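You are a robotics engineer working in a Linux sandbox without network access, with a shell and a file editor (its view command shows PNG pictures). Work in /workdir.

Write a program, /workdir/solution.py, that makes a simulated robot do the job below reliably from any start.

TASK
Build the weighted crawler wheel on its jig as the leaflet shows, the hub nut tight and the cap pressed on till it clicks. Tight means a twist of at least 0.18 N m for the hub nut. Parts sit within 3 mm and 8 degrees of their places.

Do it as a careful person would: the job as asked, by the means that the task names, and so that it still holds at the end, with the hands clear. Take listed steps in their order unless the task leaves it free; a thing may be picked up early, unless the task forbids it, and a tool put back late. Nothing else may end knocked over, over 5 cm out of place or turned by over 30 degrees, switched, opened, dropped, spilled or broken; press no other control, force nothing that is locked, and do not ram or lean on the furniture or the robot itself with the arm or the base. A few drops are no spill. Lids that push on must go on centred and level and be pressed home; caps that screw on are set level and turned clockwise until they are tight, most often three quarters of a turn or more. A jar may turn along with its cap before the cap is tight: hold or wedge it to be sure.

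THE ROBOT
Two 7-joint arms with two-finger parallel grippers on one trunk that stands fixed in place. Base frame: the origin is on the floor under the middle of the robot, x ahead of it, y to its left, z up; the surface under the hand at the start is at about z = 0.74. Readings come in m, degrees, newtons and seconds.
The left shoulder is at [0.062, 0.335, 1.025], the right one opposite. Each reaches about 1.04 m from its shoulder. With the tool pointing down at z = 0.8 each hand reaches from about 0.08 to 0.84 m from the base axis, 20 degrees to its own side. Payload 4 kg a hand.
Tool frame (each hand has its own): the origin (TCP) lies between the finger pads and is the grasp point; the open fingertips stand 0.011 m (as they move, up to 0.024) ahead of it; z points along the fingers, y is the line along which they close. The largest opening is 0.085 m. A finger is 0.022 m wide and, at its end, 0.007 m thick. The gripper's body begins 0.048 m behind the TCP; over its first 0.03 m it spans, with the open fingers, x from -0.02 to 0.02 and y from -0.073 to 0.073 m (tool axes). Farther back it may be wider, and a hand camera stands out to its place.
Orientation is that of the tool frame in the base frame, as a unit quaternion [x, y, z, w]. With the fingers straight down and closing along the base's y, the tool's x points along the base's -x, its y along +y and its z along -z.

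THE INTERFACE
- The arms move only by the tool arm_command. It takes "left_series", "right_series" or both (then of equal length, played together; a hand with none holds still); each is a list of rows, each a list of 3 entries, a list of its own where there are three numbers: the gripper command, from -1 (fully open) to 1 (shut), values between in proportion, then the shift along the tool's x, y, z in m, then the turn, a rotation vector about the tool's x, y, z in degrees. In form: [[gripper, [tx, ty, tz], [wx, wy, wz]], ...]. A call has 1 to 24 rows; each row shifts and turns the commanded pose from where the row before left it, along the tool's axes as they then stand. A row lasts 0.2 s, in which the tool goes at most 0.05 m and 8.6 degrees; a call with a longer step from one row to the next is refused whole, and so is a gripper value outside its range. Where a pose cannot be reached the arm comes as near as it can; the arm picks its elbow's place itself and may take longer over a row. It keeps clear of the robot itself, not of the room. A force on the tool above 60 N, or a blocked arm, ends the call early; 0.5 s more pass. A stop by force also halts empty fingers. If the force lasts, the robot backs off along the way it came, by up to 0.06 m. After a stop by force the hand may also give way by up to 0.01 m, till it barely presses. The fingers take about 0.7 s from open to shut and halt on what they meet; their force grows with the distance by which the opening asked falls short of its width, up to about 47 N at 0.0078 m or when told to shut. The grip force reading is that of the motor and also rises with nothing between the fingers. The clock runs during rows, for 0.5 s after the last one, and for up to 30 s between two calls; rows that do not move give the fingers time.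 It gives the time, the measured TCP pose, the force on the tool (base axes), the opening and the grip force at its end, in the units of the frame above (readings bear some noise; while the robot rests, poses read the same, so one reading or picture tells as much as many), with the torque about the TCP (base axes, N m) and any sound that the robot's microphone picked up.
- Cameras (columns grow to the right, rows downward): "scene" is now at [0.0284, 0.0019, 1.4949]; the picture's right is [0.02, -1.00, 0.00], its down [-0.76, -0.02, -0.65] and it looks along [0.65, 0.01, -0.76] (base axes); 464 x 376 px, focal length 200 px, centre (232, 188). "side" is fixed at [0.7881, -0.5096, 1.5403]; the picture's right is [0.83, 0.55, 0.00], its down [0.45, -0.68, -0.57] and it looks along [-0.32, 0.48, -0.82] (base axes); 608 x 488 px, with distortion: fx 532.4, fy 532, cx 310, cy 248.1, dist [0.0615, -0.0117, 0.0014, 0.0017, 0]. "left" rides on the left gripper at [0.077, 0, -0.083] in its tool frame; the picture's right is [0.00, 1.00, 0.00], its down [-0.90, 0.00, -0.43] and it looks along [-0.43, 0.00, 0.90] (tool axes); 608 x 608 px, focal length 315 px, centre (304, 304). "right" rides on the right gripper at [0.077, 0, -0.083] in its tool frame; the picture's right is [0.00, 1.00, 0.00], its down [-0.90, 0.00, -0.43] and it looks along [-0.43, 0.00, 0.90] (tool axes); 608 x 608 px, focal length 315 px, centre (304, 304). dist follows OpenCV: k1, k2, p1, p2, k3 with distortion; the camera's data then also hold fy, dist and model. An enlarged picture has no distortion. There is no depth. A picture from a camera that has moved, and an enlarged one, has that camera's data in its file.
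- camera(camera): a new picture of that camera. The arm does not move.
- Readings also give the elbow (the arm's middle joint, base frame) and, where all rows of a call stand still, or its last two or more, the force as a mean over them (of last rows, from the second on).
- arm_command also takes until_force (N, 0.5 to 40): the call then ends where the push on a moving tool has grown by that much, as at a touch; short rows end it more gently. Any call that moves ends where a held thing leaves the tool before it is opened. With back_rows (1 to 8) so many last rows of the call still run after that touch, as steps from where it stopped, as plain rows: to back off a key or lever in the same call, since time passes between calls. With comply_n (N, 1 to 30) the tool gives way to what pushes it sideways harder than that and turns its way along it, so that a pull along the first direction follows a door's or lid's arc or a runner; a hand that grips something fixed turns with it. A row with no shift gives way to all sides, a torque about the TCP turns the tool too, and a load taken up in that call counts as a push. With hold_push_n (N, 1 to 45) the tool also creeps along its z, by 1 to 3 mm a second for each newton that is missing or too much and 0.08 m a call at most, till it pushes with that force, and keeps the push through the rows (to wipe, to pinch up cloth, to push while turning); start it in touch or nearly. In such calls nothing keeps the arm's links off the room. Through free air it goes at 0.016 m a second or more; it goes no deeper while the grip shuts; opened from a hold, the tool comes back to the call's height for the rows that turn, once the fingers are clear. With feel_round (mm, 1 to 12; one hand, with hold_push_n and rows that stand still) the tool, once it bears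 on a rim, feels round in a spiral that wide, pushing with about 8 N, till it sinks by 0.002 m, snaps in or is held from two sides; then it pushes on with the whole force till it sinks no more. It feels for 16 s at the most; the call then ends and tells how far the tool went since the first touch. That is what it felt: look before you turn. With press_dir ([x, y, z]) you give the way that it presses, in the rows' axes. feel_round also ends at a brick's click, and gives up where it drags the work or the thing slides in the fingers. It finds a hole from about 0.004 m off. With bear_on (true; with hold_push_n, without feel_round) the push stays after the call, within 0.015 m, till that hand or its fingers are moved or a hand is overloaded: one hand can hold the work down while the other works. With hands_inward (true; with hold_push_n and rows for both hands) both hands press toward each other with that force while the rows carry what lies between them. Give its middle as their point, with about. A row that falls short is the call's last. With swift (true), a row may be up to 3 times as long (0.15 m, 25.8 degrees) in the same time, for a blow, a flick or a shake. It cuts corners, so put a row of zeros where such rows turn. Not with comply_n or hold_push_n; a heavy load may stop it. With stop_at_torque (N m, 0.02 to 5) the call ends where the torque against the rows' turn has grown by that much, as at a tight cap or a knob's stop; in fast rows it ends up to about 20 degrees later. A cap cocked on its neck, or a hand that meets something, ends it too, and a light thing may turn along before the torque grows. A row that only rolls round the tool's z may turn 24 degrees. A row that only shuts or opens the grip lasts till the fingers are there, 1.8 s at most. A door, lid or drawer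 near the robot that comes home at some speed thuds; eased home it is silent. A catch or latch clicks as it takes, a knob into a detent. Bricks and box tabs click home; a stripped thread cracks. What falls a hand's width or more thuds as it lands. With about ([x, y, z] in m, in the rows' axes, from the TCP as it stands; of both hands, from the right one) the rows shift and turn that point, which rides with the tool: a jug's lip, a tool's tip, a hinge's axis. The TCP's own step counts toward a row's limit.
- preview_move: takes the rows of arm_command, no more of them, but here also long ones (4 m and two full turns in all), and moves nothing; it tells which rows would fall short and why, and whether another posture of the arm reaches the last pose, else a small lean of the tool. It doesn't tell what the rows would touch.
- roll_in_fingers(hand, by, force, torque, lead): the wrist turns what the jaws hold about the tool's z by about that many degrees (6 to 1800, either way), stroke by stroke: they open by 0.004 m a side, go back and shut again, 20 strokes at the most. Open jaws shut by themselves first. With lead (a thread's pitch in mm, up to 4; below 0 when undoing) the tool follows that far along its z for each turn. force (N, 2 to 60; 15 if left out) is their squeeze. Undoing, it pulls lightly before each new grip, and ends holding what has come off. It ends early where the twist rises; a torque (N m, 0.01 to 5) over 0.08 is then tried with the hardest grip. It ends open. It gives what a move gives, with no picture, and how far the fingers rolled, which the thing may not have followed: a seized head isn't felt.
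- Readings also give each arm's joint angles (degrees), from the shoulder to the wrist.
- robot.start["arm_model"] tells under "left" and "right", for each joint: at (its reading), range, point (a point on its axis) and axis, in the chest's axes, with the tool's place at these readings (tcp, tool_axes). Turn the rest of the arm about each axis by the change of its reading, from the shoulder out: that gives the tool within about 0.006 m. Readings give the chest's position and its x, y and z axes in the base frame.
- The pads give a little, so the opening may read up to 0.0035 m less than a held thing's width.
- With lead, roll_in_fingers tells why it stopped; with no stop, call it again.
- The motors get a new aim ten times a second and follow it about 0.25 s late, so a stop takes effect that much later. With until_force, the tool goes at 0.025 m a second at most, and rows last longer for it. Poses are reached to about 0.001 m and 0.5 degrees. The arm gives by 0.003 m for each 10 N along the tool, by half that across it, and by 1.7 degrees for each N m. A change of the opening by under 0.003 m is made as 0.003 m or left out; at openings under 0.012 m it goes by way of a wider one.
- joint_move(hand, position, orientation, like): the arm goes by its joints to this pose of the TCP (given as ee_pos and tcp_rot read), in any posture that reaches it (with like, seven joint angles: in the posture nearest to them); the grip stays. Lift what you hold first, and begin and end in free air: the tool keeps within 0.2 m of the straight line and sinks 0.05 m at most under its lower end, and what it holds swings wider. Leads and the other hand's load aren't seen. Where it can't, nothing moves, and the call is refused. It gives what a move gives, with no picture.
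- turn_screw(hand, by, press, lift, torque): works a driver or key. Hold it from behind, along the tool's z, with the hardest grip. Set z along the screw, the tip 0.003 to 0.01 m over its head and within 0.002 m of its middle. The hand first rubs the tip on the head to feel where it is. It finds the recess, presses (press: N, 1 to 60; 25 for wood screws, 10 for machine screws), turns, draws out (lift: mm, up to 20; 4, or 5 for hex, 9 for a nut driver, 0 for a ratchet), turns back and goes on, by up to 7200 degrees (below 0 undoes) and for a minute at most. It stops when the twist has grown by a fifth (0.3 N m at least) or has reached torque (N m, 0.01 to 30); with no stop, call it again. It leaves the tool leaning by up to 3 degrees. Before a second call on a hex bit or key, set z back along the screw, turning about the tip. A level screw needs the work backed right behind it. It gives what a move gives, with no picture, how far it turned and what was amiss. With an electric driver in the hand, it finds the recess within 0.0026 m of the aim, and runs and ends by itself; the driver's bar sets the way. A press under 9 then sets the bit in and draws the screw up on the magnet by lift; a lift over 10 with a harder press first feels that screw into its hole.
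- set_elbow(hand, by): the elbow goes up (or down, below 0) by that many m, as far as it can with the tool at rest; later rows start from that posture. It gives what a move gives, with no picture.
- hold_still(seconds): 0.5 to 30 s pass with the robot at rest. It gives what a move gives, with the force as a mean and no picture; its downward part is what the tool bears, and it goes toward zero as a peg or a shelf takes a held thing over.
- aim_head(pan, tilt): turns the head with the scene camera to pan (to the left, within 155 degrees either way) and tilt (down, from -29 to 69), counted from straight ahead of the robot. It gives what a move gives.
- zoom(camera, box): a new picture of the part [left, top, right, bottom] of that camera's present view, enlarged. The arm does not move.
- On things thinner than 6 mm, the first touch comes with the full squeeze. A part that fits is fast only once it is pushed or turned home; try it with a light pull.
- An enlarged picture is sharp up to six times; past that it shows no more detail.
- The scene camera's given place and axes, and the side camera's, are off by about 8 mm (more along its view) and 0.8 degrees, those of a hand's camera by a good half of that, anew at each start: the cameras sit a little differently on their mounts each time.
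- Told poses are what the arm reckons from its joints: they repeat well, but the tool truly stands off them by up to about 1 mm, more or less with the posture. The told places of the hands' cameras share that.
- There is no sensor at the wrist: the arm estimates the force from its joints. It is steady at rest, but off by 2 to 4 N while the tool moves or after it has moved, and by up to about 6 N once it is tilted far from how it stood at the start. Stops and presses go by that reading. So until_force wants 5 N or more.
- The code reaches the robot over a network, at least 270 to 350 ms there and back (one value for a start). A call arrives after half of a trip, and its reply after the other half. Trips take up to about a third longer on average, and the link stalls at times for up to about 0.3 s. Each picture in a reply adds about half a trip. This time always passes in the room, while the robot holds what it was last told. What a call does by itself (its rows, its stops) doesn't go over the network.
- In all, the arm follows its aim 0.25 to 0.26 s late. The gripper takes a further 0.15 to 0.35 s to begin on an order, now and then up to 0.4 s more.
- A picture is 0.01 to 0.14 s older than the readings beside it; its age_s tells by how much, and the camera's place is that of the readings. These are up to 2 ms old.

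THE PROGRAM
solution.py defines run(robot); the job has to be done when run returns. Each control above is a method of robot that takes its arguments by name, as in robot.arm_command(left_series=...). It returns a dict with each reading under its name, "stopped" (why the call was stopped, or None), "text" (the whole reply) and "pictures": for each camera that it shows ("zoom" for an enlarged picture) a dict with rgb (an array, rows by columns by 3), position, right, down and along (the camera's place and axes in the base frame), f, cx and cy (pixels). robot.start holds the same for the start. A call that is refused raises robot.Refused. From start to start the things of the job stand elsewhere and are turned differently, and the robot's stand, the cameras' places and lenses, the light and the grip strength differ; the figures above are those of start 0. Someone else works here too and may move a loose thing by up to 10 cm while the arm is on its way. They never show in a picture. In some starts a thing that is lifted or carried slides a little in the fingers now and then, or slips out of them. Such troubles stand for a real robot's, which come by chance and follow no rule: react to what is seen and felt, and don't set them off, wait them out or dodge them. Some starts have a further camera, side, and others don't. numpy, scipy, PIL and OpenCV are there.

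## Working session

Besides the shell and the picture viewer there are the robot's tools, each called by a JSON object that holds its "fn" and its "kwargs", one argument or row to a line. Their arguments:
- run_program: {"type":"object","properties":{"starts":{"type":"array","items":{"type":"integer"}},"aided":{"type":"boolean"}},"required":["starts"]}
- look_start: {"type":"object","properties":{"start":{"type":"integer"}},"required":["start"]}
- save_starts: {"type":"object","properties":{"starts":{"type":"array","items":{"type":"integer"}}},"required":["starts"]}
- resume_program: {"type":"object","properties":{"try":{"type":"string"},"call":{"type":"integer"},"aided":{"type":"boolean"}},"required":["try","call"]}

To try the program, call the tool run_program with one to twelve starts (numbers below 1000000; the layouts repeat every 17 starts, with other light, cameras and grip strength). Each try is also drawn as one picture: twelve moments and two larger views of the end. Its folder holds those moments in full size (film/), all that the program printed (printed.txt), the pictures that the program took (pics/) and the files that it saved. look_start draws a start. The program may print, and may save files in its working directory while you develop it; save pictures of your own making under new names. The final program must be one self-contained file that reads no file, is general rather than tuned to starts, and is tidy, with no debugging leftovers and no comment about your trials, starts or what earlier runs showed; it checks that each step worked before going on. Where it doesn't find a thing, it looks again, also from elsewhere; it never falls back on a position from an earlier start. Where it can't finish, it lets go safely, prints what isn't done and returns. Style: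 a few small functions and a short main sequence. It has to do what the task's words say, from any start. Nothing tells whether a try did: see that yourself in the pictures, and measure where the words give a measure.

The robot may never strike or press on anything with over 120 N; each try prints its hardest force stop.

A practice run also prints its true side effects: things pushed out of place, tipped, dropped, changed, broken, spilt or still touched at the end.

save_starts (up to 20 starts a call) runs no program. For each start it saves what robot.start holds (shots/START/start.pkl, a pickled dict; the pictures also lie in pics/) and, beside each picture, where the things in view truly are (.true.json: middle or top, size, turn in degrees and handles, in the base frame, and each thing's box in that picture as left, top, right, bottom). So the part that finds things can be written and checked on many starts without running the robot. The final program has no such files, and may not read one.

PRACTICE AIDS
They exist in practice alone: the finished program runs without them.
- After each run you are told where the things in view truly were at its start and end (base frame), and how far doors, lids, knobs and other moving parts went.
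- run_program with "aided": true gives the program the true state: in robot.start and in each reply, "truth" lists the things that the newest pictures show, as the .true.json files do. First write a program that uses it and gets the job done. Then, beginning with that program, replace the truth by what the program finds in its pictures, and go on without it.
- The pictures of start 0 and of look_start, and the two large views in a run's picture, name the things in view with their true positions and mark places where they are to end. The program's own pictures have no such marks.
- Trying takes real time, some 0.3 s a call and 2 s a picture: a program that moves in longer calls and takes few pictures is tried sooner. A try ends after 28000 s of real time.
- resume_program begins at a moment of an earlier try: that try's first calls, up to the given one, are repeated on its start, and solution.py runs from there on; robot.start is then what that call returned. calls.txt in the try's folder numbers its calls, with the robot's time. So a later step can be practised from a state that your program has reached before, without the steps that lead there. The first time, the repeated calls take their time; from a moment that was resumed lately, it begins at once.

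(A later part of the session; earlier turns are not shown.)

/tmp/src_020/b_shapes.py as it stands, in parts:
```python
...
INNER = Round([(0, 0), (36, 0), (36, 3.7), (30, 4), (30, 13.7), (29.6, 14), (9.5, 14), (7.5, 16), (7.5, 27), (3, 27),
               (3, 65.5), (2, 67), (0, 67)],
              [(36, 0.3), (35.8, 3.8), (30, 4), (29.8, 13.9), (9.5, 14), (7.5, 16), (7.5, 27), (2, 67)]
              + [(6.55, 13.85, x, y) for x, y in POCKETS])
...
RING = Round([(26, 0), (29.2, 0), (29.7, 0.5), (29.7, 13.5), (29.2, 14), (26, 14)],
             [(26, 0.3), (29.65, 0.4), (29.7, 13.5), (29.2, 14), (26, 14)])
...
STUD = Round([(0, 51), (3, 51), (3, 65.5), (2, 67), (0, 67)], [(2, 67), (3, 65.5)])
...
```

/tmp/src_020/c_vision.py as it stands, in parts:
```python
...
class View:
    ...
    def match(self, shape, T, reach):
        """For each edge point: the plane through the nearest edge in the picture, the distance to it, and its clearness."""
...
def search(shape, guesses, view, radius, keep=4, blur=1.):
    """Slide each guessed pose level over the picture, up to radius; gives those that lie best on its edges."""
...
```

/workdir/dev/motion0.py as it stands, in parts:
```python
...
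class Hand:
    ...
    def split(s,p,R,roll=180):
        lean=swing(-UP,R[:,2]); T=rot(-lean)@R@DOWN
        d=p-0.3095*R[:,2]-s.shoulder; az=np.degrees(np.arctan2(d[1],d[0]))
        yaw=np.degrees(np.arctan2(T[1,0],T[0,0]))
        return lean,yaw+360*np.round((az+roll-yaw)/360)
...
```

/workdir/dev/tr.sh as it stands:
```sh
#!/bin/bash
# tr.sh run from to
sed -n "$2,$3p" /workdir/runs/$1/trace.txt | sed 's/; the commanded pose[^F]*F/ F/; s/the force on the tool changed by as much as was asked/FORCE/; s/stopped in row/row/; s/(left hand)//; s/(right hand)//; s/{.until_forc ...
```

View /tmp/m.png

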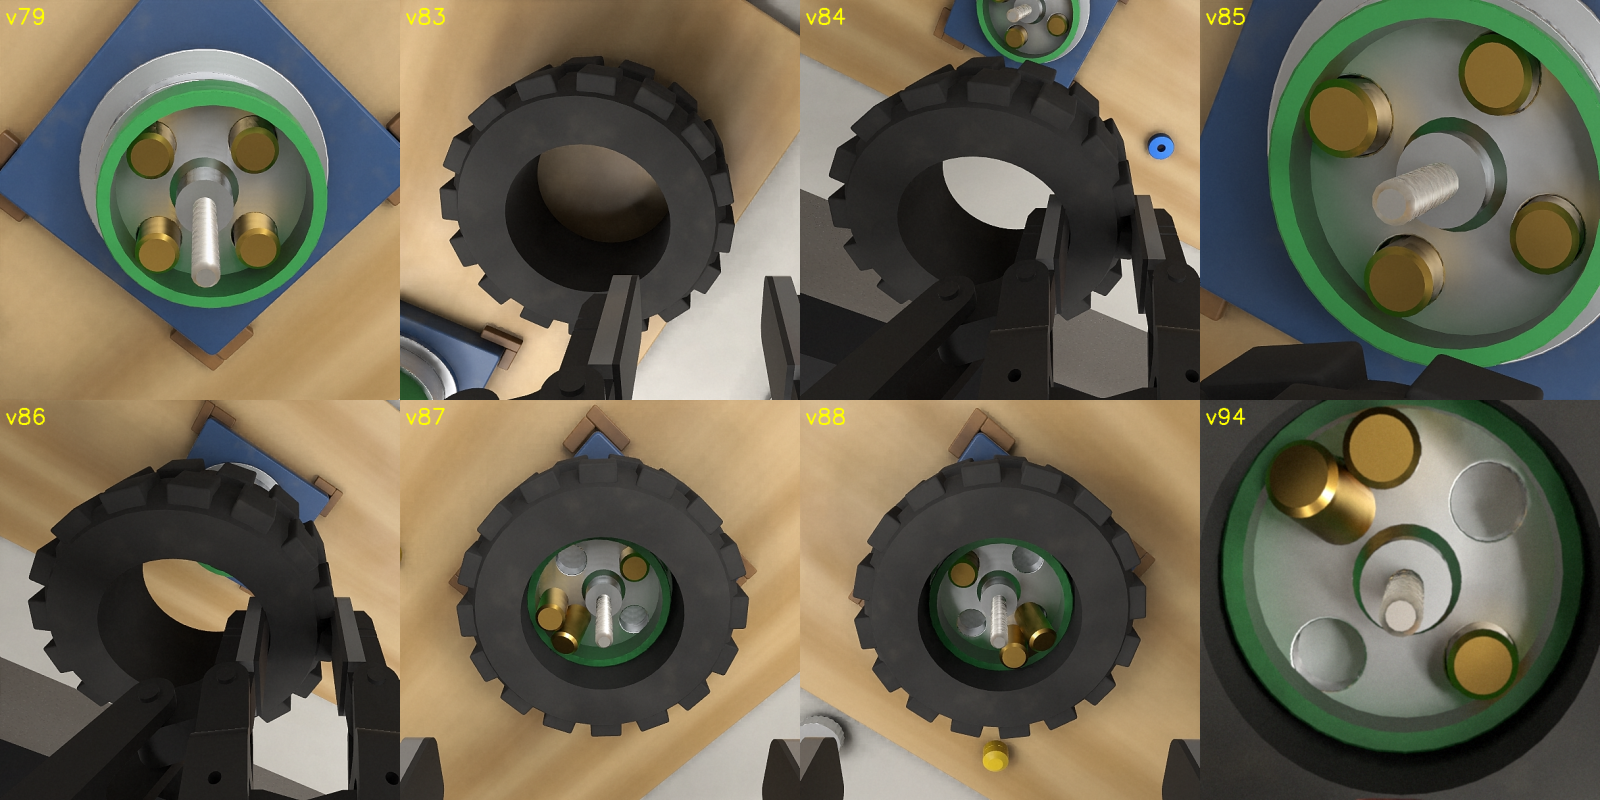

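```bash
cd /workdir; awk '$2>512 && $2<531' runs/023_start64/calls.txt; cat src/*.py > solution.py; cat >> solution.py <<'E'


def run(robot):
    np.set_printoptions(precision=1, suppress=True)
    def show(tag, reply):
        print(tag, reply.get('t'), reply.get('heard'), reply.get('left_ee_pos'), reply.get('left_wrist_force'), reply.get('left_opening'))
        truth = reply.get('truth', []) + robot.camera(camera='left')['truth'] + robot.camera(camera='scene')['truth']
        seen = set()
        for t in truth:
            c = t.get('centre') or t.get('middle')
            if c and 'size' in t and max(t['size']) < 0.12 and np.hypot(c[0] - 0.615, c[1] - 0.155) < 0.05 and (t['name'], *c) not in seen:
                seen.add((t['name'], *c))
                print('   ', t['name'], np.array(c) * 1000)
    show('start', robot.start)
    show('open', robot.arm_command(left_series=[[1 - 2 * 30.8 / 85, [0, 0, 0], [0, 0, 0]]]))
    show('up', robot.arm_command(left_series=[[1 - 2 * 30.8 / 85, [0, 0, -0.029], [0, 0, 0]]] * 2))
E
grep -o '"[a-z_]*":' shots/0/pics/*scene*.true.json 2>/dev/null | sort | uniq -c | head; ls shots/0 shots/0/pics | head -20
```

```text
252 512.1 s zoom
253 514.0 s arm_command
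254 514.4 s zoom
255 515.9 s arm_command
256 521.6 s arm_command
257 523.5 s arm_command
258 525.0 s arm_command
259 526.2 s arm_command
260 527.5 s arm_command
261 529.2 s arm_command
      9 "box":
     16 "centre":
     16 "foot_top_z":
     16 "name":
     16 "size":
      1 "things":
     16 "tilt":
      1 "time_s":
     16 "yaw":
shots/0:
pics
start.pkl

shots/0/pics:
000_left.json
000_left.png
000_left.true.json
000_right.json
000_right.png
000_right.true.json
000_scene.json
000_scene.png
000_scene.true.json
000_side.json
000_side.png
000_side.true.json
```

{"fn": "resume_program", "kwargs": {
  "try": "023_start64",
  "call": 257,
  "aided": true
}}

```text
start 64: the program ran to its end; ended at 530 s after 8 calls; force stops 0; side effects: none; picture: runs/024_start64/film.png
truly, at the start (base frame, m): inner rim middle [0.493, 0.225, 0.778], turned 86.0 degrees; brass weight middle [0.506, 0.001, 0.757], turned 172.0 degrees; brass weight middle [0.506, 0.08, 0.757], turned 121.0 degrees; brass weight middle [0.516, 0.155, 0.757], turned -179.0 degrees; brass weight middle [0.691, 0.164, 0.757], turned 60.0 degrees; green lock ring middle [0.488, 0.383, 0.751], turned -49.0 degrees; crawler tyre middle [0.665, 0.31, 0.768], turned -90.0 degrees; outer rim middle [0.723, -0.03, 0.757], turned 2.0 degrees; hub washer middle [0.573, 0.025, 0.749], turned 92.0 degrees; hub nut middle [0.749, 0.132, 0.745], turned -151.0 degrees; hub cap middle [0.696, 0.215, 0.752], turned -17.0 degrees; folded club t-shirt middle [0.551, -0.228, 0.771], turned -89.0 degrees; folded club t-shirt middle [0.549, -0.236, 0.75], turned -91.0 degrees; caddy middle [0.532, 0.517, 0.757], turned -90.0 degrees; transponder middle [0.665, 0.46, 0.748], turned -102.0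 degrees; stopwatch middle [0.671, 0.537, 0.748], turned -82.0 degrees
truly, at the end (base frame, m): inner rim middle [0.615, 0.155, 0.789], turned 0.0 degrees; brass weight middle [0.615, 0.174, 0.771], turned 171.0 degrees; brass weight middle [0.634, 0.155, 0.771], turned -149.0 degrees; brass weight middle [0.596, 0.154, 0.771], turned -164.0 degrees; brass weight middle [0.616, 0.136, 0.771], turned -30.0 degrees; green lock ring middle [0.614, 0.154, 0.777], turned -138.0 degrees; crawler tyre middle [0.615, 0.155, 0.781], turned -176.0 degrees; outer rim middle [0.723, -0.03, 0.757], turned 2.0 degrees; hub washer middle [0.573, 0.025, 0.749], turned 92.0 degrees; hub nut middle [0.749, 0.132, 0.745], turned -151.0 degrees; hub cap middle [0.696, 0.215, 0.752], turned -17.0 degrees; wheel jig middle [0.615, 0.155, 0.755], turned -90.0 degrees; wheel kit board middle [0.615, 0.155, 0.745], turned -90.0 degrees; wheel leaflet middle [0.906, 0.199, 0.873], turned -82.0 degrees; transponder middle [0.665, 0.46, 0.748], turned -102.0 degrees; folded club t-shirt middle [0.551, -0.228, 0.771], turned -89.0 degrees
start 523.5 None [0.6376, 0.1204, 0.8137] [-0.5, -0.1, 0.4] 0.0248
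    inner rim [615. 155. 789.]
    brass weight [615. 174. 771.]
    brass weight [634. 155. 771.]
    brass weight [596. 154. 771.]
    brass weight [616. 136. 771.]
    green lock ring [614. 154. 777.]
    crawler tyre [615. 155. 781.]
    wheel jig [615. 155. 755.]
open 526.0 None [0.6375, 0.1204, 0.8137] [-0.6, -0.2, 0.5] 0.0308
    inner rim [615. 155. 789.]
    brass weight [615. 174. 771.]
    brass weight [634. 155. 771.]
    brass weight [596. 154. 771.]
    brass weight [616. 136. 771.]
    green lock ring [614. 154. 777.]
    crawler tyre [615. 155. 781.]
    wheel jig [615. 155. 755.]
up 528.4 None [0.6372, 0.12, 0.8712] [-0.2, 0.8, 0.8] 0.0308
    inner rim [615. 155. 789.]
    brass weight [615. 174. 771.]
    brass weight [634. 155. 771.]
    brass weight [596. 154. 771.]
    brass weight [616. 136. 771.]
    green lock ring [614. 154. 777.]
    crawler tyre [615. 155. 781.]
    wheel jig [615. 155. 755.]
```

```bash
cd /workdir; ls runs | tail -4; diff -r /tmp/src_020 src | head -70; cat src/*.py > solution.py; cat >> solution.py <<'E'


def run(robot):
    np.set_printoptions(precision=1, suppress=True)
    reply = robot.start
    print(reply.get('t'), reply.get('heard'), reply.get('left_ee_pos'), reply.get('left_wrist_force'), reply.get('left_opening'))
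    robot.camera(camera='left')
E
```

```text
023_start16
023_start64
023_start71
024_start64
diff -r /tmp/src_020/d_hand.py src/d_hand.py
40c40,41
<         self.reading, self.mount, self.grip, self.plate = robot.start, MOUNT, -1., None
---
>         self.reading, self.grip, self.plate = robot.start, -1., None
>         self.mount = self.told_mount = MOUNT
141c142
<         self.pose = camera_pose(picture) @ inv(MOUNT)
---
>         self.pose = camera_pose(picture) @ inv(self.told_mount)
diff -r /tmp/src_020/e_bench.py src/e_bench.py
85a86,94
> def align_tool(hand, poses):
>     """Correct where the camera is told to sit, from pairs of the tool's pose by the camera and by the arm's readings.
> 
>     Only what turns with the tool counts; the readings have a level bias of their own."""
>     terms = np.vstack([np.c_[np.eye(3), seen[:2, :3].T] for seen, _ in poses])
>     offset = shift(*np.linalg.lstsq(terms, np.hstack([(inv(seen) @ read)[:3, 3] for seen, read in poses]), rcond=None)[0][:3])
>     hand.told_mount, hand.mount, hand.pose = inv(offset) @ hand.told_mount, inv(offset) @ hand.mount, hand.pose @ offset
> 
> 
92c101
<     sights = []
---
>     sights, poses = [], []
98a108
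>         poses.append((view.tool, hand.measured()))
106a117
>     align_tool(hand, poses)
diff -r /tmp/src_020/h_work.py src/h_work.py
149a150
>         """Take the part as planned. A grasp to which the hand does not get is noted as blocked."""
151a153
>         self.scene.blocked.append(part.pose @ plan.grasp)
158d159
<             self.scene.blocked.append(tool)
159a161
>         self.scene.blocked.pop()
242c244
<             if self.lower(goal) < 2.5:
---
>             if self.lower(goal) < min(entry - 1, 5):
```

{"fn": "resume_program", "kwargs": {
  "try": "023_start64",
  "call": 258,
  "aided": true
}}

```text
start 64: the program ran to its end; ended at 526 s after 1 calls; force stops 0; side effects: wheel weight on the floor; picture: runs/025_start64/film.png
truly, at the start (base frame, m): inner rim middle [0.493, 0.225, 0.778], turned 86.0 degrees; brass weight middle [0.506, 0.001, 0.757], turned 172.0 degrees; brass weight middle [0.506, 0.08, 0.757], turned 121.0 degrees; brass weight middle [0.516, 0.155, 0.757], turned -179.0 degrees; brass weight middle [0.691, 0.164, 0.757], turned 60.0 degrees; green lock ring middle [0.488, 0.383, 0.751], turned -49.0 degrees; crawler tyre middle [0.665, 0.31, 0.768], turned -90.0 degrees; outer rim middle [0.723, -0.03, 0.757], turned 2.0 degrees; hub washer middle [0.573, 0.025, 0.749], turned 92.0 degrees; hub nut middle [0.749, 0.132, 0.745], turned -151.0 degrees; hub cap middle [0.696, 0.215, 0.752], turned -17.0 degrees; folded club t-shirt middle [0.551, -0.228, 0.771], turned -89.0 degrees; folded club t-shirt middle [0.549, -0.236, 0.75], turned -91.0 degrees; caddy middle [0.532, 0.517, 0.757], turned -90.0 degrees; transponder middle [0.665, 0.46, 0.748], turned -102.0 degrees; stopwatch middle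 [0.671, 0.537, 0.748], turned -82.0 degrees
truly, at the end (base frame, m): inner rim middle [0.615, 0.154, 0.789], turned -2.0 degrees; brass weight middle [0.615, 0.174, 0.779], turned -5.0 degrees; brass weight middle [0.627, 0.172, 0.781], turned -169.0 degrees; brass weight middle [0.615, 0.136, 0.771], turned -17.0 degrees; green lock ring middle [0.616, 0.156, 0.777], turned -134.0 degrees; crawler tyre middle [0.615, 0.155, 0.781], turned 180.0 degrees; outer rim middle [0.723, -0.03, 0.757], turned 2.0 degrees; hub washer middle [0.573, 0.025, 0.749], turned 92.0 degrees; hub nut middle [0.749, 0.132, 0.745], turned -151.0 degrees; hub cap middle [0.696, 0.215, 0.752], turned -17.0 degrees; wheel jig middle [0.615, 0.154, 0.755], turned -90.0 degrees; wheel kit board middle [0.615, 0.155, 0.745], turned -90.0 degrees; wheel leaflet middle [0.906, 0.199, 0.873], turned -82.0 degrees; transponder middle [0.665, 0.46, 0.748], turned -102.0 degrees; thermometer middle [0.749, 0.46, 0.749], turned -84.0 degrees; folded club t-shirt middle [0.551, -0.228, 0.771], turned -89.0 degrees
525.0 None [0.6375, 0.1205, 0.8137] [0.9, 1.0, -0.2] 0.0308
```

```bash
cd /workdir; python3 - <<'E'
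import glob,re
import numpy as np
np.set_printoptions(precision=1,suppress=True,linewidth=200)
for f in sorted(glob.glob('runs/01[89]_*/trace.txt')+glob.glob('runs/02[13]_*/trace.txt')):
    ring=stud=None;gaps=[];kind=None;lean=None;loc=None;load=None;thud=0
    for l in open(f):
        m=re.match(r'PICK (.*) (left|right) .*lean (\S+)',l)
        if m:
            kind=m.group(1)
            if kind=='lock ring': lean=m.group(3)
        m=re.search(r'examine RING .* at \[(.*?)\]',l)
        if m: ring=np.array(m.group(1).split(),float)
        m=re.search(r'locate INNER .* at \[(.*?)\]',l)
        if m and kind=='lock ring': loc=np.array(m.group(1).split(),float)
        m=re.search(r'check_load RING .* at \[(.*?)\]',l)
        if m: load=np.array(m.group(1).split(),float)
        m=re.search(r'locate STUD .* at \[(.*?)\]',l)
        if m and kind=='tyre' and stud is None: stud=np.array(m.group(1).split(),float)
        m=re.match(r'\s*GAP (\S+)',l)
        if m and kind=='tyre': gaps.append(float(m.group(1)))
    if stud is not None: print(f[5:16],lean,'ring-stud',(ring-stud)[:2],'%.1f'%np.hypot(*(ring-stud)[:2]),'seat-stud',(loc-stud)[:2],'tyre gaps',gaps)
E
dev/tr.sh 023_start64 85 97 170
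```

```text
018_start41 0/0/0 ring-stud [-0.4 -0.9] 1.0 seat-stud [-0.  -0.4] tyre gaps [-0.1]
018_start42 16/16/16 ring-stud [0.5 0.3] 0.6 seat-stud [0.  0.2] tyre gaps [0.6]
018_start43 0/1/0 ring-stud [-0.7 -1.1] 1.3 seat-stud [ 0.3 -0.2] tyre gaps [8.1, -0.2]
018_start44 0/0/0 ring-stud [ 0.5 -0.2] 0.5 seat-stud [-0.1  0.2] tyre gaps [-0.1]
018_start45 0/0/0 ring-stud [-1.6  0.3] 1.7 seat-stud [-0.1  0.3] tyre gaps [22.0, 22.0, 21.5, 8.1, -0.4]
018_start46 16/12/16 ring-stud [-0.6 -0.3] 0.7 seat-stud [0.1 0.1] tyre gaps [-0.4]
018_start47 16/14/16 ring-stud [-1.3 -1. ] 1.7 seat-stud [-0.1  0.1] tyre gaps [0.1]
018_start48 0/0/0 ring-stud [-1.  -0.1] 1.0 seat-stud [0.  0.3] tyre gaps [0.3]
018_start49 8/4/8 ring-stud [-0.4  0.1] 0.4 seat-stud [-0.2 -0. ] tyre gaps [-0.1]
019_start50 0/0/0 ring-stud [-0.5  0.2] 0.6 seat-stud [-0.1  0.1] tyre gaps [-0.5]
019_start51 0/0/0 ring-stud [-0.3 -0. ] 0.3 seat-stud [-0. -0.] tyre gaps [22.8, -0.0]
019_start52 8/8/8 ring-stud [-1.5 -0.5] 1.6 seat-stud [ 0.1 -0.1] tyre gaps [-0.1]
019_start53 0/1/0 ring-stud [-0.4  0.1] 0.4 seat-stud [0.2 0.1] tyre gaps [-0.1]
019_start54 16/13/16 ring-stud [-0.7 -0.7] 1.0 seat-stud [ 0.2 -0.3] tyre gaps [-0.7]
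019_start55 0/0/0 ring-stud [-0.7  0.3] 0.8 seat-stud [0.  0.2] tyre gaps [0.1]
019_start56 0/0/0 ring-stud [-0.6  0. ] 0.6 seat-stud [ 0.3 -0. ] tyre gaps [-0.2]
019_start57 16/14/16 ring-stud [-1.8 -0.6] 1.9 seat-stud [-0.2  0.2] tyre gaps [22.2, -0.1]
019_start58 0/0/0 ring-stud [-1.2 -1.1] 1.6 seat-stud [-0.1  0.1] tyre gaps [8.4, -0.6]
019_start59 16/16/16 ring-stud [0.8 0.8] 1.1 seat-stud [-0.1  0.1] tyre gaps [8.0, -0.3]
019_start60 0/0/0 ring-stud [-0.5 -0.2] 0.5 seat-stud [ 0.2 -0.1] tyre gaps [-0.5]
019_start61 0/0/0 ring-stud [-0.8 -0.1] 0.8 seat-stud [-0.2 -0.1] tyre gaps [8.2, -0.0]
021_start64 16/14/16 ring-stud [-0.2  1.3] 1.3 seat-stud [-0.3 -0.3] tyre gaps [24.3, 2.0]
021_start71 16/13/16 ring-stud [ 0.5 -0.4] 0.6 seat-stud [ 0.1 -0.1] tyre gaps [-0.6]
023_start16 0/0/0 ring-stud [-1.   0.5] 1.1 seat-stud [0.2 0. ] tyre gaps [1.5]
023_start64 16/14/16 ring-stud [-1.4 -1.2] 1.9 seat-stud [0.1 0.1] tyre gaps [0.3]
023_start71 16/13/16 ring-stud [ 1.1 -0.9] 1.4 seat-stud [ 0.5 -0.2] tyre gaps [-0.0]
PICK lock ring left t=437 cost 3.3 lean 16/14/16 held [ 1.66 0. 24.96] stretch 432/530 roll 147/72 goal [ 0. 0. 14.]
 [l t=440] grip 71.4 F [1.3 1.1 0.4] p [499.5 374.4 860.4] w 72.0
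 fit#31 pick RING v[73, 74] share 0.83 at [487.58 383.77 750.04] tilt 7.8 d [ 0.05 0.13 -0.19] r [0.02 0.09 0. ]
 [l t=447] uf12 F [-0.6 -0.1 1.8] p [487.8 379. 768.1] w 72.0
 [l t=448] grip 53.4 F [-0.8 -0.1 1.7] p [487.9 378.9 768.4] w 58.0
 fit#32 check_load RING v[75] share 0.84 at [650.97 175.02 863.5 ] tilt 0.4 d [ 0.02 -0.03 -0.04] r [ 0.17 -0.11 -0.05]
 LOAD [ 0.02 -0.03 -0.04] [ 0.17 -0.11 -0.05] true-est None
 fit#33 locate INNER v[76] share 0.74 at [615.68 154.99 789.07] tilt 0.0 d [0.04 0.01 0. ] r [-0. 0. 0.07]
 fit#34 check_load RING v[77] share 0.86 at [615.49 155.67 844.59] tilt 0.3 d [-0.02 -0.01 0.02] r [ 0.04 -0.03 -0.01]
 LOAD [-0.02 -0.01 0.02] [ 0.04 -0.03 -0.01] true-est None
 [l t=464] uf9 F [-0.6 0.1 2.9] p [611.1 150.3 794.1] w 58.0
 [l t=465] uf9 F [0.5 0.1 2.9] p [611. 150.3 794.1] w 58.0
 GAP 0.1 
```

```bash
cd /workdir; cat src/*.py > solution.py; python3 -m py_compile solution.py; rm -rf /tmp/src_026; cp -r src /tmp/src_026; md5sum solution.py; wc -l solution.py; grep -n "DEV\|pickle\|open(\|truth\|^def run" solution.py
```

```text
a3b876070e934df31ecffee9ac5a5fe5  solution.py
1319 solution.py
1308:def run(robot):
```

{"fn": "run_program", "kwargs": {
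  "starts": [74,75,76,77,78,79,80,81,82,83,84,85]
}}

```text
start 74: the program ran to its end; ended at 1287 s after 485 calls; force stops 0; side effects: none; picture: runs/026_start74/film.png
truly, at the start (base frame, m): inner rim middle [0.522, 0.168, 0.779], turned 110.0 degrees; brass weight middle [0.643, -0.044, 0.757], turned -109.0 degrees; brass weight middle [0.749, 0.13, 0.751], turned 81.0 degrees; brass weight middle [0.607, -0.139, 0.757], turned -33.0 degrees; brass weight middle [0.661, -0.1, 0.757], turned 83.0 degrees; green lock ring middle [0.483, 0.283, 0.751], turned -151.0 degrees; crawler tyre middle [0.655, 0.229, 0.768], turned -146.0 degrees; outer rim middle [0.723, 0.053, 0.757], turned -88.0 degrees; hub washer middle [0.68, -0.025, 0.749], turned 128.0 degrees; hub nut middle [0.493, 0.079, 0.747], turned 115.0 degrees; hub cap middle [0.742, -0.077, 0.747], turned -93.0 degrees; caddy middle [0.532, 0.417, 0.757], turned -90.0 degrees; wheel jig middle [0.615, 0.055, 0.755], turned -90.0 degrees; transponder middle [0.665, 0.36, 0.748], turned -102.0 degrees; wheel kit board middle [0.615, 0.055, 0.745], turned -90.0 degrees; folded club t-shirt middle [0.551, -0.328, 0.771], turned -89.0 degrees
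truly, at the end (base frame, m): inner rim middle [0.615, 0.055, 0.789], turned -1.0 degrees; brass weight middle [0.616, 0.074, 0.771], turned 175.0 degrees; brass weight middle [0.615, 0.036, 0.771], turned 139.0 degrees; brass weight middle [0.596, 0.055, 0.771], turned 71.0 degrees; brass weight middle [0.634, 0.055, 0.771], turned 51.0 degrees; green lock ring middle [0.614, 0.055, 0.777], turned 102.0 degrees; crawler tyre middle [0.616, 0.055, 0.781], turned -167.0 degrees; outer rim middle [0.615, 0.055, 0.795], turned 151.0 degrees; hub washer middle [0.615, 0.056, 0.802], turned 93.0 degrees; hub nut middle [0.615, 0.055, 0.811], turned -138.0 degrees; hub cap middle [0.615, 0.055, 0.824], turned 26.0 degrees; folded club t-shirt middle [0.551, -0.328, 0.771], turned -89.0 degrees; folded club t-shirt middle [0.549, -0.336, 0.75], turned -91.0 degrees; caddy middle [0.532, 0.417, 0.757], turned -90.0 degrees
The wheel is built.

start 75: the program ran to its end; ended at 1081 s after 434 calls; force stops 0; side effects: none; picture: runs/026_start75/film.png
truly, at the start (base frame, m): inner rim middle [0.73, -0.153, 0.779], turned -106.0 degrees; brass weight middle [0.535, 0.052, 0.751], turned 62.0 degrees; brass weight middle [0.6, -0.177, 0.757], turned -65.0 degrees; brass weight middle [0.735, 0.051, 0.757], turned 123.0 degrees; brass weight middle [0.576, 0.071, 0.757], turned 37.0 degrees; green lock ring middle [0.605, 0.265, 0.753], turned -90.0 degrees; crawler tyre middle [0.715, 0.21, 0.768], turned -90.0 degrees; outer rim middle [0.544, -0.096, 0.756], turned -99.0 degrees; hub washer middle [0.708, 0.128, 0.749], turned 102.0 degrees; hub nut middle [0.653, -0.169, 0.751], turned 30.0 degrees; hub cap middle [0.532, 0.001,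 0.746], turned -47.0 degrees; folded club t-shirt middle [0.601, -0.328, 0.771], turned -89.0 degrees; folded club t-shirt middle [0.599, -0.336, 0.75], turned -91.0 degrees; wheel jig middle [0.665, 0.055, 0.755], turned -90.0 degrees; wheel kit board middle [0.665, 0.055, 0.745], turned -90.0 degrees; caddy middle [0.582, 0.417, 0.757], turned -90.0 degrees
truly, at the end (base frame, m): inner rim middle [0.665, 0.055, 0.789], turned -94.0 degrees; brass weight middle [0.667, 0.074, 0.771], turned -33.0 degrees; brass weight middle [0.647, 0.057, 0.771], turned -10.0 degrees; brass weight middle [0.664, 0.036, 0.771], turned -151.0 degrees; brass weight middle [0.685, 0.054, 0.771], turned 137.0 degrees; green lock ring middle [0.665, 0.055, 0.777], turned -170.0 degrees; crawler tyre middle [0.665, 0.056, 0.781], turned -24.0 degrees; outer rim middle [0.666, 0.055, 0.795], turned 122.0 degrees; hub washer middle [0.666, 0.055, 0.802], turned 77.0 degrees; hub nut middle [0.665, 0.055, 0.811], turned -60.0 degrees; hub cap middle [0.665, 0.055, 0.824], turned 179.0 degrees; folded club t-shirt middle [0.601, -0.328, 0.771], turned -89.0 degrees; folded club t-shirt middle [0.599, -0.336, 0.75], turned -91.0 degrees; caddy middle [0.582, 0.417, 0.757], turned -90.0 degrees
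The wheel is built.

start 76: the program ran to its end; ended at 1091 s after 451 calls; force stops 0; side effects: none; picture: runs/026_start76/film.png
truly, at the start (base frame, m): inner rim middle [0.577, 0.243, 0.779], turned 151.0 degrees; brass weight middle [0.737, -0.139, 0.757], turned 126.0 degrees; brass weight middle [0.674, -0.128, 0.757], turned 85.0 degrees; brass weight middle [0.581, -0.016, 0.757], turned -88.0 degrees; brass weight middle [0.668, -0.023, 0.757], turned -6.0 degrees; green lock ring middle [0.77, 0.037, 0.753], turned 3.0 degrees; crawler tyre middle [0.729, 0.252, 0.768], turned -25.0 degrees; outer rim middle [0.542, -0.082, 0.755], turned 177.0 degrees; hub washer middle [0.557, 0.054, 0.749], turned 45.0 degrees; hub nut middle [0.627, -0.071, 0.751], turned -163.0 degrees; hub cap middle [0.704, -0.121, 0.752], turned -5.0 degrees; folded club t-shirt middle [0.601, -0.328, 0.771], turned -89.0 degrees; folded club t-shirt middle [0.599, -0.336, 0.75], turned -91.0 degrees; caddy middle [0.582, 0.417, 0.757], turned -90.0 degrees; wheel jig middle [0.665, 0.055, 0.755], turned -90.0 degrees; wheel kit board middle [0.665, 0.055, 0.745], turned -90.0 degrees
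truly, at the end (base frame, m): inner rim middle [0.666, 0.055, 0.789], turned 89.0 degrees; brass weight middle [0.647, 0.054, 0.771], turned 127.0 degrees; brass weight middle [0.666, 0.036, 0.771], turned 144.0 degrees; brass weight middle [0.685, 0.054, 0.771], turned 17.0 degrees; brass weight middle [0.666, 0.073, 0.771], turned -157.0 degrees; green lock ring middle [0.666, 0.055, 0.777], turned -58.0 degrees; crawler tyre middle [0.665, 0.055, 0.781], turned 64.0 degrees; outer rim middle [0.666, 0.055, 0.795], turned -10.0 degrees; hub washer middle [0.666, 0.054, 0.802], turned -32.0 degrees; hub nut middle [0.666, 0.055, 0.811], turned 104.0 degrees; hub cap middle [0.666, 0.055, 0.824], turned 149.0 degrees; folded club t-shirt middle [0.601, -0.328, 0.771], turned -89.0 degrees; folded club t-shirt middle [0.599, -0.336, 0.75], turned -91.0 degrees; caddy middle [0.582, 0.417, 0.757], turned -90.0 degrees
The wheel is built.

start 77: the program ran to its end; ended at 1211 s after 498 calls; force stops 0; side effects: none; picture: runs/026_start77/film.png
truly, at the start (base frame, m): inner rim middle [0.427, -0.048, 0.777], turned -73.0 degrees; brass weight middle [0.488, 0.102, 0.757], turned 32.0 degrees; brass weight middle [0.672, -0.085, 0.757], turned -178.0 degrees; brass weight middle [0.654, -0.261, 0.757], turned -157.0 degrees; brass weight middle [0.526, 0.029, 0.757], turned -125.0 degrees; green lock ring middle [0.505, 0.165, 0.753], turned -90.0 degrees; crawler tyre middle [0.615, 0.11, 0.768], turned -90.0 degrees; outer rim middle [0.592, -0.217, 0.757], turned 95.0 degrees; hub washer middle [0.43, 0.157, 0.743], turned -179.0 degrees; hub nut middle [0.69, -0.005, 0.747], turned -17.0 degrees; hub cap middle [0.688,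 -0.288, 0.746], turned 114.0 degrees; folded club t-shirt middle [0.501, -0.428, 0.771], turned -89.0 degrees; folded club t-shirt middle [0.499, -0.436, 0.75], turned -91.0 degrees; wheel jig middle [0.565, -0.045, 0.755], turned -90.0 degrees; wheel kit board middle [0.565, -0.045, 0.745], turned -90.0 degrees; caddy middle [0.482, 0.317, 0.757], turned -90.0 degrees
truly, at the end (base frame, m): inner rim middle [0.565, -0.045, 0.789], turned 177.0 degrees; brass weight middle [0.564, -0.064, 0.771], turned -27.0 degrees; brass weight middle [0.584, -0.046, 0.771], turned -90.0 degrees; brass weight middle [0.566, -0.026, 0.771], turned -144.0 degrees; brass weight middle [0.546, -0.044, 0.771], turned -41.0 degrees; green lock ring middle [0.565, -0.045, 0.777], turned 177.0 degrees; crawler tyre middle [0.565, -0.045, 0.781], turned -4.0 degrees; outer rim middle [0.565, -0.045, 0.795], turned -13.0 degrees; hub washer middle [0.565, -0.045, 0.802], turned -23.0 degrees; hub nut middle [0.565, -0.045, 0.811], turned 122.0 degrees; hub cap middle [0.565, -0.045, 0.824], turned -62.0 degrees; caddy middle [0.482, 0.317, 0.757], turned -90.0 degrees; folded club t-shirt middle [0.501, -0.428, 0.771], turned -89.0 degrees; folded club t-shirt middle [0.499, -0.436, 0.75], turned -91.0 degrees; transponder middle [0.615, 0.26, 0.748], turned -102.0 degrees; stopwatch middle [0.621, 0.337, 0.748], turned -82.0 degrees
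Trying again: stopped in row 7 (left hand): the held thing left the tool; the commanded pose is now the measured one.
The wheel is built.

start 78: the program ran to its end; ended at 1088 s after 450 calls; force stops 0; side effects: none; picture: runs/026_start78/film.png
truly, at the start (base frame, m): inner rim middle [0.561, 0.101, 0.779], turned 176.0 degrees; brass weight middle [0.795, -0.104, 0.751], turned 108.0 degrees; brass weight middle [0.71, 0.103, 0.757], turned -101.0 degrees; brass weight middle [0.746, -0.078, 0.757], turned -128.0 degrees; brass weight middle [0.764, -0.178, 0.757], turned -71.0 degrees; green lock ring middle [0.605, 0.215, 0.753], turned -90.0 degrees; crawler tyre middle [0.735, 0.206, 0.768], turned 93.0 degrees; outer rim middle [0.548, 0.005, 0.756], turned 176.0 degrees; hub washer middle [0.604, -0.083, 0.749], turned -157.0 degrees; hub nut middle [0.794, 0.095, 0.745], turned -78.0 degrees; hub cap middle [0.541, -0.088, 0.746], turned -23.0 degrees; folded club t-shirt middle [0.601, -0.378, 0.771], turned -89.0 degrees; folded club t-shirt middle [0.599, -0.386, 0.75], turned -91.0 degrees; caddy middle [0.582, 0.367, 0.757], turned -90.0 degrees; wheel jig middle [0.665, 0.005, 0.755], turned -90.0 degrees; wheel kit board middle [0.665, 0.005, 0.745], turned -90.0 degrees
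truly, at the end (base frame, m): inner rim middle [0.665, 0.004, 0.789], turned 86.0 degrees; brass weight middle [0.684, 0.003, 0.771], turned 105.0 degrees; brass weight middle [0.666, 0.023, 0.771], turned -134.0 degrees; brass weight middle [0.646, 0.006, 0.771], turned -131.0 degrees; brass weight middle [0.664, -0.015, 0.771], turned 31.0 degrees; green lock ring middle [0.665, 0.005, 0.777], turned -154.0 degrees; crawler tyre middle [0.665, 0.005, 0.781], turned 86.0 degrees; outer rim middle [0.665, 0.004, 0.795], turned 3.0 degrees; hub washer middle [0.665, 0.005, 0.802], turned 19.0 degrees; hub nut middle [0.665, 0.004, 0.811], turned 86.0 degrees; hub cap middle [0.665, 0.004, 0.824], turned -113.0 degrees; caddy middle [0.582, 0.367, 0.757], turned -90.0 degrees; folded club t-shirt middle [0.601, -0.378, 0.771], turned -89.0 degrees; folded club t-shirt middle [0.599, -0.386, 0.75], turned -91.0 degrees
The wheel is built.

start 79: the program ran to its end; ended at 1148 s after 452 calls; force stops 0; side effects: none; picture: runs/026_start79/film.png
truly, at the start (base frame, m): inner rim middle [0.546, 0.085, 0.779], turned 2.0 degrees; brass weight middle [0.634, 0.028, 0.757], turned -35.0 degrees; brass weight middle [0.692, -0.027, 0.757], turned 148.0 degrees; brass weight middle [0.492, -0.19, 0.751], turned 135.0 degrees; brass weight middle [0.512, -0.104, 0.757], turned -67.0 degrees; green lock ring middle [0.54, 0.181, 0.753], turned -113.0 degrees; crawler tyre middle [0.701, 0.115, 0.768], turned -92.0 degrees; outer rim middle [0.67, -0.165, 0.757], turned -90.0 degrees; hub washer middle [0.616, -0.272, 0.749], turned 84.0 degrees; hub nut middle [0.586, -0.22, 0.751], turned 13.0 degrees; hub cap middle [0.697, -0.273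, 0.752], turned 0.0 degrees; wheel jig middle [0.615, -0.045, 0.755], turned -90.0 degrees; transponder middle [0.665, 0.26, 0.748], turned -102.0 degrees; wheel kit board middle [0.615, -0.045, 0.745], turned -90.0 degrees; caddy middle [0.532, 0.317, 0.757], turned -90.0 degrees; thermometer middle [0.749, 0.26, 0.749], turned -84.0 degrees
truly, at the end (base frame, m): inner rim middle [0.615, -0.045, 0.789], turned -3.0 degrees; brass weight middle [0.614, -0.063, 0.771], turned -39.0 degrees; brass weight middle [0.596, -0.044, 0.771], turned 129.0 degrees; brass weight middle [0.616, -0.025, 0.771], turned 57.0 degrees; brass weight middle [0.634, -0.045, 0.771], turned -55.0 degrees; green lock ring middle [0.616, -0.045, 0.777], turned 169.0 degrees; crawler tyre middle [0.616, -0.045, 0.781], turned -62.0 degrees; outer rim middle [0.615, -0.045, 0.795], turned 165.0 degrees; hub washer middle [0.615, -0.044, 0.802], turned 66.0 degrees; hub nut middle [0.615, -0.045, 0.811], turned -129.0 degrees; hub cap middle [0.615, -0.045, 0.824], turned -20.0 degrees; caddy middle [0.532, 0.317, 0.757], turned -90.0 degrees; folded club t-shirt middle [0.551, -0.428, 0.771], turned -89.0 degrees; folded club t-shirt middle [0.549, -0.436, 0.75], turned -91.0 degrees
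The wheel is built.

start 80: the program ran to its end; ended at 1036 s after 432 calls; force stops 0; side effects: none; picture: runs/026_start80/film.png
truly, at the start (base frame, m): inner rim middle [0.428, 0.112, 0.777], turned 61.0 degrees; brass weight middle [0.675, 0.135, 0.757], turned -81.0 degrees; brass weight middle [0.694, 0.034, 0.751], turned 43.0 degrees; brass weight middle [0.647, 0.125, 0.757], turned 88.0 degrees; brass weight middle [0.552, -0.014, 0.757], turned 180.0 degrees; green lock ring middle [0.431, 0.327, 0.75], turned 12.0 degrees; crawler tyre middle [0.568, 0.289, 0.768], turned 36.0 degrees; outer rim middle [0.637, -0.043, 0.757], turned 3.0 degrees; hub washer middle [0.613, 0.178, 0.749], turned -143.0 degrees; hub nut middle [0.663, 0.076, 0.751], turned -100.0 degrees; hub cap middle [0.539, 0.038, 0.752], turned 113.0 degrees; transponder middle [0.615, 0.41, 0.748], turned -102.0 degrees; stopwatch middle [0.621, 0.487, 0.748], turned -82.0 degrees; caddy middle [0.482, 0.467, 0.757], turned -90.0 degrees; thermometer middle [0.699, 0.41, 0.749], turned -84.0 degrees; tachometer middle [0.71, 0.485, 0.749], turned -95.0 degrees
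truly, at the end (base frame, m): inner rim middle [0.566, 0.105, 0.789], turned -91.0 degrees; brass weight middle [0.565, 0.086, 0.771], turned -18.0 degrees; brass weight middle [0.566, 0.124, 0.771], turned 42.0 degrees; brass weight middle [0.547, 0.105, 0.771], turned 73.0 degrees; brass weight middle [0.584, 0.104, 0.771], turned -31.0 degrees; green lock ring middle [0.566, 0.105, 0.777], turned -96.0 degrees; crawler tyre middle [0.565, 0.105, 0.781], turned 121.0 degrees; outer rim middle [0.566, 0.104, 0.795], turned -148.0 degrees; hub washer middle [0.566, 0.105, 0.802], turned -179.0 degrees; hub nut middle [0.566, 0.105, 0.811], turned 12.0 degrees; hub cap middle [0.566, 0.105, 0.824], turned 71.0 degrees; folded club t-shirt middle [0.501, -0.278, 0.771], turned -89.0 degrees; folded club t-shirt middle [0.499, -0.286, 0.75], turned -91.0 degrees; caddy middle [0.482, 0.467, 0.757], turned -90.0 degrees; wheel jig middle [0.565, 0.105, 0.755], turned -91.0 degrees; wheel kit board middle [0.565, 0.105, 0.745], turned -90.0 degrees
The wheel is built.

start 81: the program ran to its end; ended at 1033 s after 437 calls; force stops 0; side effects: none; picture: runs/026_start81/film.png
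truly, at the start (base frame, m): inner rim middle [0.493, 0.225, 0.778], turned 86.0 degrees; brass weight middle [0.506, 0.001, 0.757], turned 172.0 degrees; brass weight middle [0.506, 0.08, 0.757], turned 121.0 degrees; brass weight middle [0.516, 0.155, 0.757], turned -179.0 degrees; brass weight middle [0.691, 0.164, 0.757], turned 60.0 degrees; green lock ring middle [0.488, 0.383, 0.751], turned -49.0 degrees; crawler tyre middle [0.665, 0.31, 0.768], turned -90.0 degrees; outer rim middle [0.723, -0.03, 0.757], turned 2.0 degrees; hub washer middle [0.573, 0.025, 0.749], turned 92.0 degrees; hub nut middle [0.749, 0.132, 0.745], turned -151.0 degrees; hub cap middle [0.696, 0.215, 0.752], turned -17.0 degrees; caddy middle [0.532, 0.517, 0.757], turned -90.0 degrees; transponder middle [0.665, 0.46, 0.748], turned -102.0 degrees; folded club t-shirt middle [0.551, -0.228, 0.771], turned -89.0 degrees; stopwatch middle [0.671, 0.537, 0.748], turned -82.0 degrees; thermometer middle [0.749, 0.46, 0.749], turned -84.0 degrees
truly, at the end (base frame, m): inner rim middle [0.616, 0.155, 0.789], turned -1.0 degrees; brass weight middle [0.615, 0.135, 0.771], turned 79.0 degrees; brass weight middle [0.634, 0.154, 0.771], turned -92.0 degrees; brass weight middle [0.616, 0.173, 0.771], turned 144.0 degrees; brass weight middle [0.597, 0.155, 0.771], turned 58.0 degrees; green lock ring middle [0.614, 0.153, 0.777], turned -141.0 degrees; crawler tyre middle [0.615, 0.154, 0.781], turned -8.0 degrees; outer rim middle [0.616, 0.154, 0.795], turned -18.0 degrees; hub washer middle [0.616, 0.155, 0.802], turned -64.0 degrees; hub nut middle [0.616, 0.155, 0.811], turned 129.0 degrees; hub cap middle [0.616, 0.155, 0.824], turned -43.0 degrees; folded club t-shirt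 middle [0.551, -0.228, 0.771], turned -89.0 degrees; folded club t-shirt middle [0.549, -0.236, 0.75], turned -91.0 degrees; caddy middle [0.532, 0.517, 0.757], turned -90.0 degrees; wheel jig middle [0.615, 0.155, 0.755], turned -91.0 degrees; wheel kit board middle [0.615, 0.155, 0.745], turned -90.0 degrees
truly, parts that move: bit case lid turns from 0 (shut) to 180 (open) degrees: 180 at the start, 180 to 180 on the way, 180 at the end
The wheel is built.

start 82: the program ran to its end; ended at 1074 s after 443 calls; force stops 0; side effects: none; picture: runs/026_start82/film.png
truly, at the start (base frame, m): inner rim middle [0.483, 0.257, 0.777], turned 45.0 degrees; brass weight middle [0.525, 0.123, 0.757], turned -78.0 degrees; brass weight middle [0.694, -0.082, 0.757], turned 34.0 degrees; brass weight middle [0.707, -0.031, 0.757], turned -174.0 degrees; brass weight middle [0.659, 0.235, 0.757], turned -165.0 degrees; green lock ring middle [0.555, 0.382, 0.753], turned 22.0 degrees; crawler tyre middle [0.665, 0.31, 0.768], turned -90.0 degrees; outer rim middle [0.703, 0.049, 0.757], turned -10.0 degrees; hub washer middle [0.498, 0.168, 0.747], turned 90.0 degrees; hub nut middle [0.493, 0.0, 0.747], turned 174.0 degrees; hub cap middle [0.693, 0.164, 0.752], turned -57.0 degrees; caddy middle [0.532, 0.517, 0.757], turned -90.0 degrees; transponder middle [0.665, 0.46, 0.748], turned -102.0 degrees; stopwatch middle [0.671, 0.537, 0.748], turned -82.0 degrees; folded club t-shirt middle [0.551, -0.228, 0.771], turned -89.0 degrees; thermometer middle [0.749, 0.46, 0.749], turned -84.0 degrees
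truly, at the end (base frame, m): inner rim middle [0.616, 0.155, 0.789], turned -92.0 degrees; brass weight middle [0.635, 0.154, 0.771], turned -96.0 degrees; brass weight middle [0.615, 0.136, 0.771], turned -149.0 degrees; brass weight middle [0.596, 0.156, 0.771], turned -162.0 degrees; brass weight middle [0.617, 0.173, 0.771], turned -168.0 degrees; green lock ring middle [0.616, 0.154, 0.777], turned -41.0 degrees; crawler tyre middle [0.616, 0.155, 0.781], turned 35.0 degrees; outer rim middle [0.616, 0.154, 0.795], turned 93.0 degrees; hub washer middle [0.616, 0.155, 0.802], turned -33.0 degrees; hub nut middle [0.616, 0.155, 0.811], turned 122.0 degrees; hub cap middle [0.616, 0.155, 0.824], turned 141.0 degrees; folded club t-shirt middle [0.551, -0.228, 0.771], turned -89.0 degrees; folded club t-shirt middle [0.549, -0.236, 0.75], turned -91.0 degrees; caddy middle [0.532, 0.517, 0.757], turned -90.0 degrees; wheel jig middle [0.616, 0.155, 0.755], turned -91.0 degrees; bit case lid middle [0.479, -0.61, 0.764], turned to 180.0 degrees (shut 0.0, open 180.0)
truly, parts that move: bit case lid turns from 0 (shut) to 180 (open) degrees: 180 at the start, 180 to 180 on the way, 180 at the end
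The wheel is built.

start 83: the program ran to its end; ended at 1178 s after 482 calls; force stops 0; side effects: none; picture: runs/026_start83/film.png
truly, at the start (base frame, m): inner rim middle [0.517, 0.064, 0.779], turned -8.0 degrees; brass weight middle [0.556, -0.211, 0.757], turned 88.0 degrees; brass weight middle [0.657, -0.153, 0.757], turned -25.0 degrees; brass weight middle [0.565, -0.275, 0.757], turned -46.0 degrees; brass weight middle [0.713, -0.187, 0.757], turned 66.0 degrees; green lock ring middle [0.491, 0.163, 0.751], turned -107.0 degrees; crawler tyre middle [0.687, 0.112, 0.768], turned 119.0 degrees; outer rim middle [0.712, -0.066, 0.757], turned 95.0 degrees; hub washer middle [0.606, -0.271, 0.749], turned -86.0 degrees; hub nut middle [0.535, -0.044, 0.751], turned 166.0 degrees; hub cap middle [0.623, -0.119, 0.752], turned -97.0 degrees; folded club t-shirt middle [0.551, -0.428, 0.771], turned -89.0 degrees; folded club t-shirt middle [0.549, -0.436, 0.75], turned -91.0 degrees; wheel jig middle [0.615, -0.045, 0.755], turned -90.0 degrees; wheel kit board middle [0.615, -0.045, 0.745], turned -90.0 degrees; caddy middle [0.532, 0.317, 0.757], turned -90.0 degrees
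truly, at the end (base frame, m): inner rim middle [0.616, -0.044, 0.789], turned 179.0 degrees; brass weight middle [0.616, -0.063, 0.771], turned 10.0 degrees; brass weight middle [0.635, -0.045, 0.771], turned -42.0 degrees; brass weight middle [0.616, -0.025, 0.771], turned -47.0 degrees; brass weight middle [0.597, -0.044, 0.771], turned 109.0 degrees; green lock ring middle [0.617, -0.045, 0.777], turned 131.0 degrees; crawler tyre middle [0.616, -0.044, 0.781], turned 99.0 degrees; outer rim middle [0.616, -0.045, 0.795], turned -167.0 degrees; hub washer middle [0.616, -0.044, 0.802], turned 61.0 degrees; hub nut middle [0.616, -0.044, 0.811], turned 89.0 degrees; hub cap middle [0.616, -0.044, 0.824], turned -132.0 degrees; caddy middle [0.532, 0.317, 0.757], turned -90.0 degrees; folded club t-shirt middle [0.551, -0.428, 0.771], turned -89.0 degrees; folded club t-shirt middle [0.549, -0.436, 0.75], turned -91.0 degrees
Trying again: the brass weight is not where it was.
The wheel is built.

start 84: the program ran to its end; ended at 1101 s after 453 calls; force stops 0; side effects: none; picture: runs/026_start84/film.png
truly, at the start (base frame, m): inner rim middle [0.526, 0.228, 0.779], turned -76.0 degrees; brass weight middle [0.523, -0.12, 0.757], turned 126.0 degrees; brass weight middle [0.749, 0.148, 0.751], turned 32.0 degrees; brass weight middle [0.698, 0.072, 0.757], turned 60.0 degrees; brass weight middle [0.527, 0.09, 0.757], turned 158.0 degrees; green lock ring middle [0.555, 0.315, 0.753], turned -90.0 degrees; crawler tyre middle [0.679, 0.299, 0.768], turned -87.0 degrees; outer rim middle [0.679, -0.069, 0.757], turned -148.0 degrees; hub washer middle [0.717, 0.015, 0.749], turned 41.0 degrees; hub nut middle [0.536, 0.132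, 0.751], turned 139.0 degrees; hub cap middle [0.592, -0.05, 0.752], turned -52.0 degrees; folded club t-shirt middle [0.551, -0.278, 0.771], turned -89.0 degrees; folded club t-shirt middle [0.549, -0.286, 0.75], turned -91.0 degrees; caddy middle [0.532, 0.467, 0.757], turned -90.0 degrees; transponder middle [0.665, 0.41, 0.748], turned -102.0 degrees; wheel jig middle [0.615, 0.105, 0.755], turned -90.0 degrees
truly, at the end (base frame, m): inner rim middle [0.616, 0.104, 0.789], turned 179.0 degrees; brass weight middle [0.597, 0.104, 0.771], turned -162.0 degrees; brass weight middle [0.616, 0.085, 0.771], turned 91.0 degrees; brass weight middle [0.635, 0.103, 0.771], turned 44.0 degrees; brass weight middle [0.616, 0.123, 0.771], turned -171.0 degrees; green lock ring middle [0.616, 0.104, 0.777], turned -151.0 degrees; crawler tyre middle [0.616, 0.104, 0.781], turned -108.0 degrees; outer rim middle [0.616, 0.104, 0.795], turned 120.0 degrees; hub washer middle [0.616, 0.104, 0.802], turned -121.0 degrees; hub nut middle [0.616, 0.104, 0.811], turned -85.0 degrees; hub cap middle [0.616, 0.104, 0.824], turned -154.0 degrees; folded club t-shirt middle [0.551, -0.278, 0.771], turned -89.0 degrees; folded club t-shirt middle [0.549, -0.286, 0.75], turned -91.0 degrees; caddy middle [0.532, 0.467, 0.757], turned -90.0 degrees
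The wheel is built.

start 85: the program ran to its end; ended at 1321 s after 541 calls; force stops 0; side effects: none; picture: runs/026_start85/film.png
truly, at the start (base frame, m): inner rim middle [0.485, -0.041, 0.778], turned 40.0 degrees; brass weight middle [0.57, -0.19, 0.757], turned 12.0 degrees; brass weight middle [0.743, 0.02, 0.746], turned 90.0 degrees; brass weight middle [0.656, -0.291, 0.757], turned 112.0 degrees; brass weight middle [0.699, -0.253, 0.757], turned -102.0 degrees; green lock ring middle [0.521, 0.146, 0.753], turned -52.0 degrees; crawler tyre middle [0.665, 0.11, 0.768], turned -90.0 degrees; outer rim middle [0.51, -0.151, 0.757], turned -180.0 degrees; hub washer middle [0.507, -0.284, 0.749], turned -23.0 degrees; hub nut middle [0.657, -0.171, 0.751], turned 147.0 degrees; hub cap middle [0.581, -0.122, 0.752], turned -97.0 degrees; caddy middle [0.532, 0.317, 0.757], turned -90.0 degrees; folded club t-shirt middle [0.551, -0.428, 0.771], turned -89.0 degrees; transponder middle [0.665, 0.26, 0.748], turned -102.0 degrees; folded club t-shirt middle [0.549, -0.436, 0.75], turned -91.0 degrees; wheel jig middle [0.615, -0.045, 0.755], turned -90.0 degrees
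truly, at the end (base frame, m): inner rim middle [0.615, -0.045, 0.789], turned -1.0 degrees; brass weight middle [0.596, -0.044, 0.771], turned 40.0 degrees; brass weight middle [0.615, -0.064, 0.771], turned -30.0 degrees; brass weight middle [0.616, -0.026, 0.771], turned 96.0 degrees; brass weight middle [0.634, -0.045, 0.771], turned 135.0 degrees; green lock ring middle [0.615, -0.045, 0.777], turned -99.0 degrees; crawler tyre middle [0.616, -0.045, 0.781], turned -2.0 degrees; outer rim middle [0.615, -0.045, 0.795], turned 128.0 degrees; hub washer middle [0.615, -0.045, 0.802], turned -39.0 degrees; hub nut middle [0.615, -0.045, 0.811], turned -25.0 degrees; hub cap middle [0.615, -0.045, 0.824], turned -172.0 degrees; caddy middle [0.532, 0.317, 0.757], turned -90.0 degrees; folded club t-shirt middle [0.551, -0.428, 0.771], turned -89.0 degrees; folded club t-shirt middle [0.549, -0.436, 0.75], turned -91.0 degrees
The wheel is built.
```

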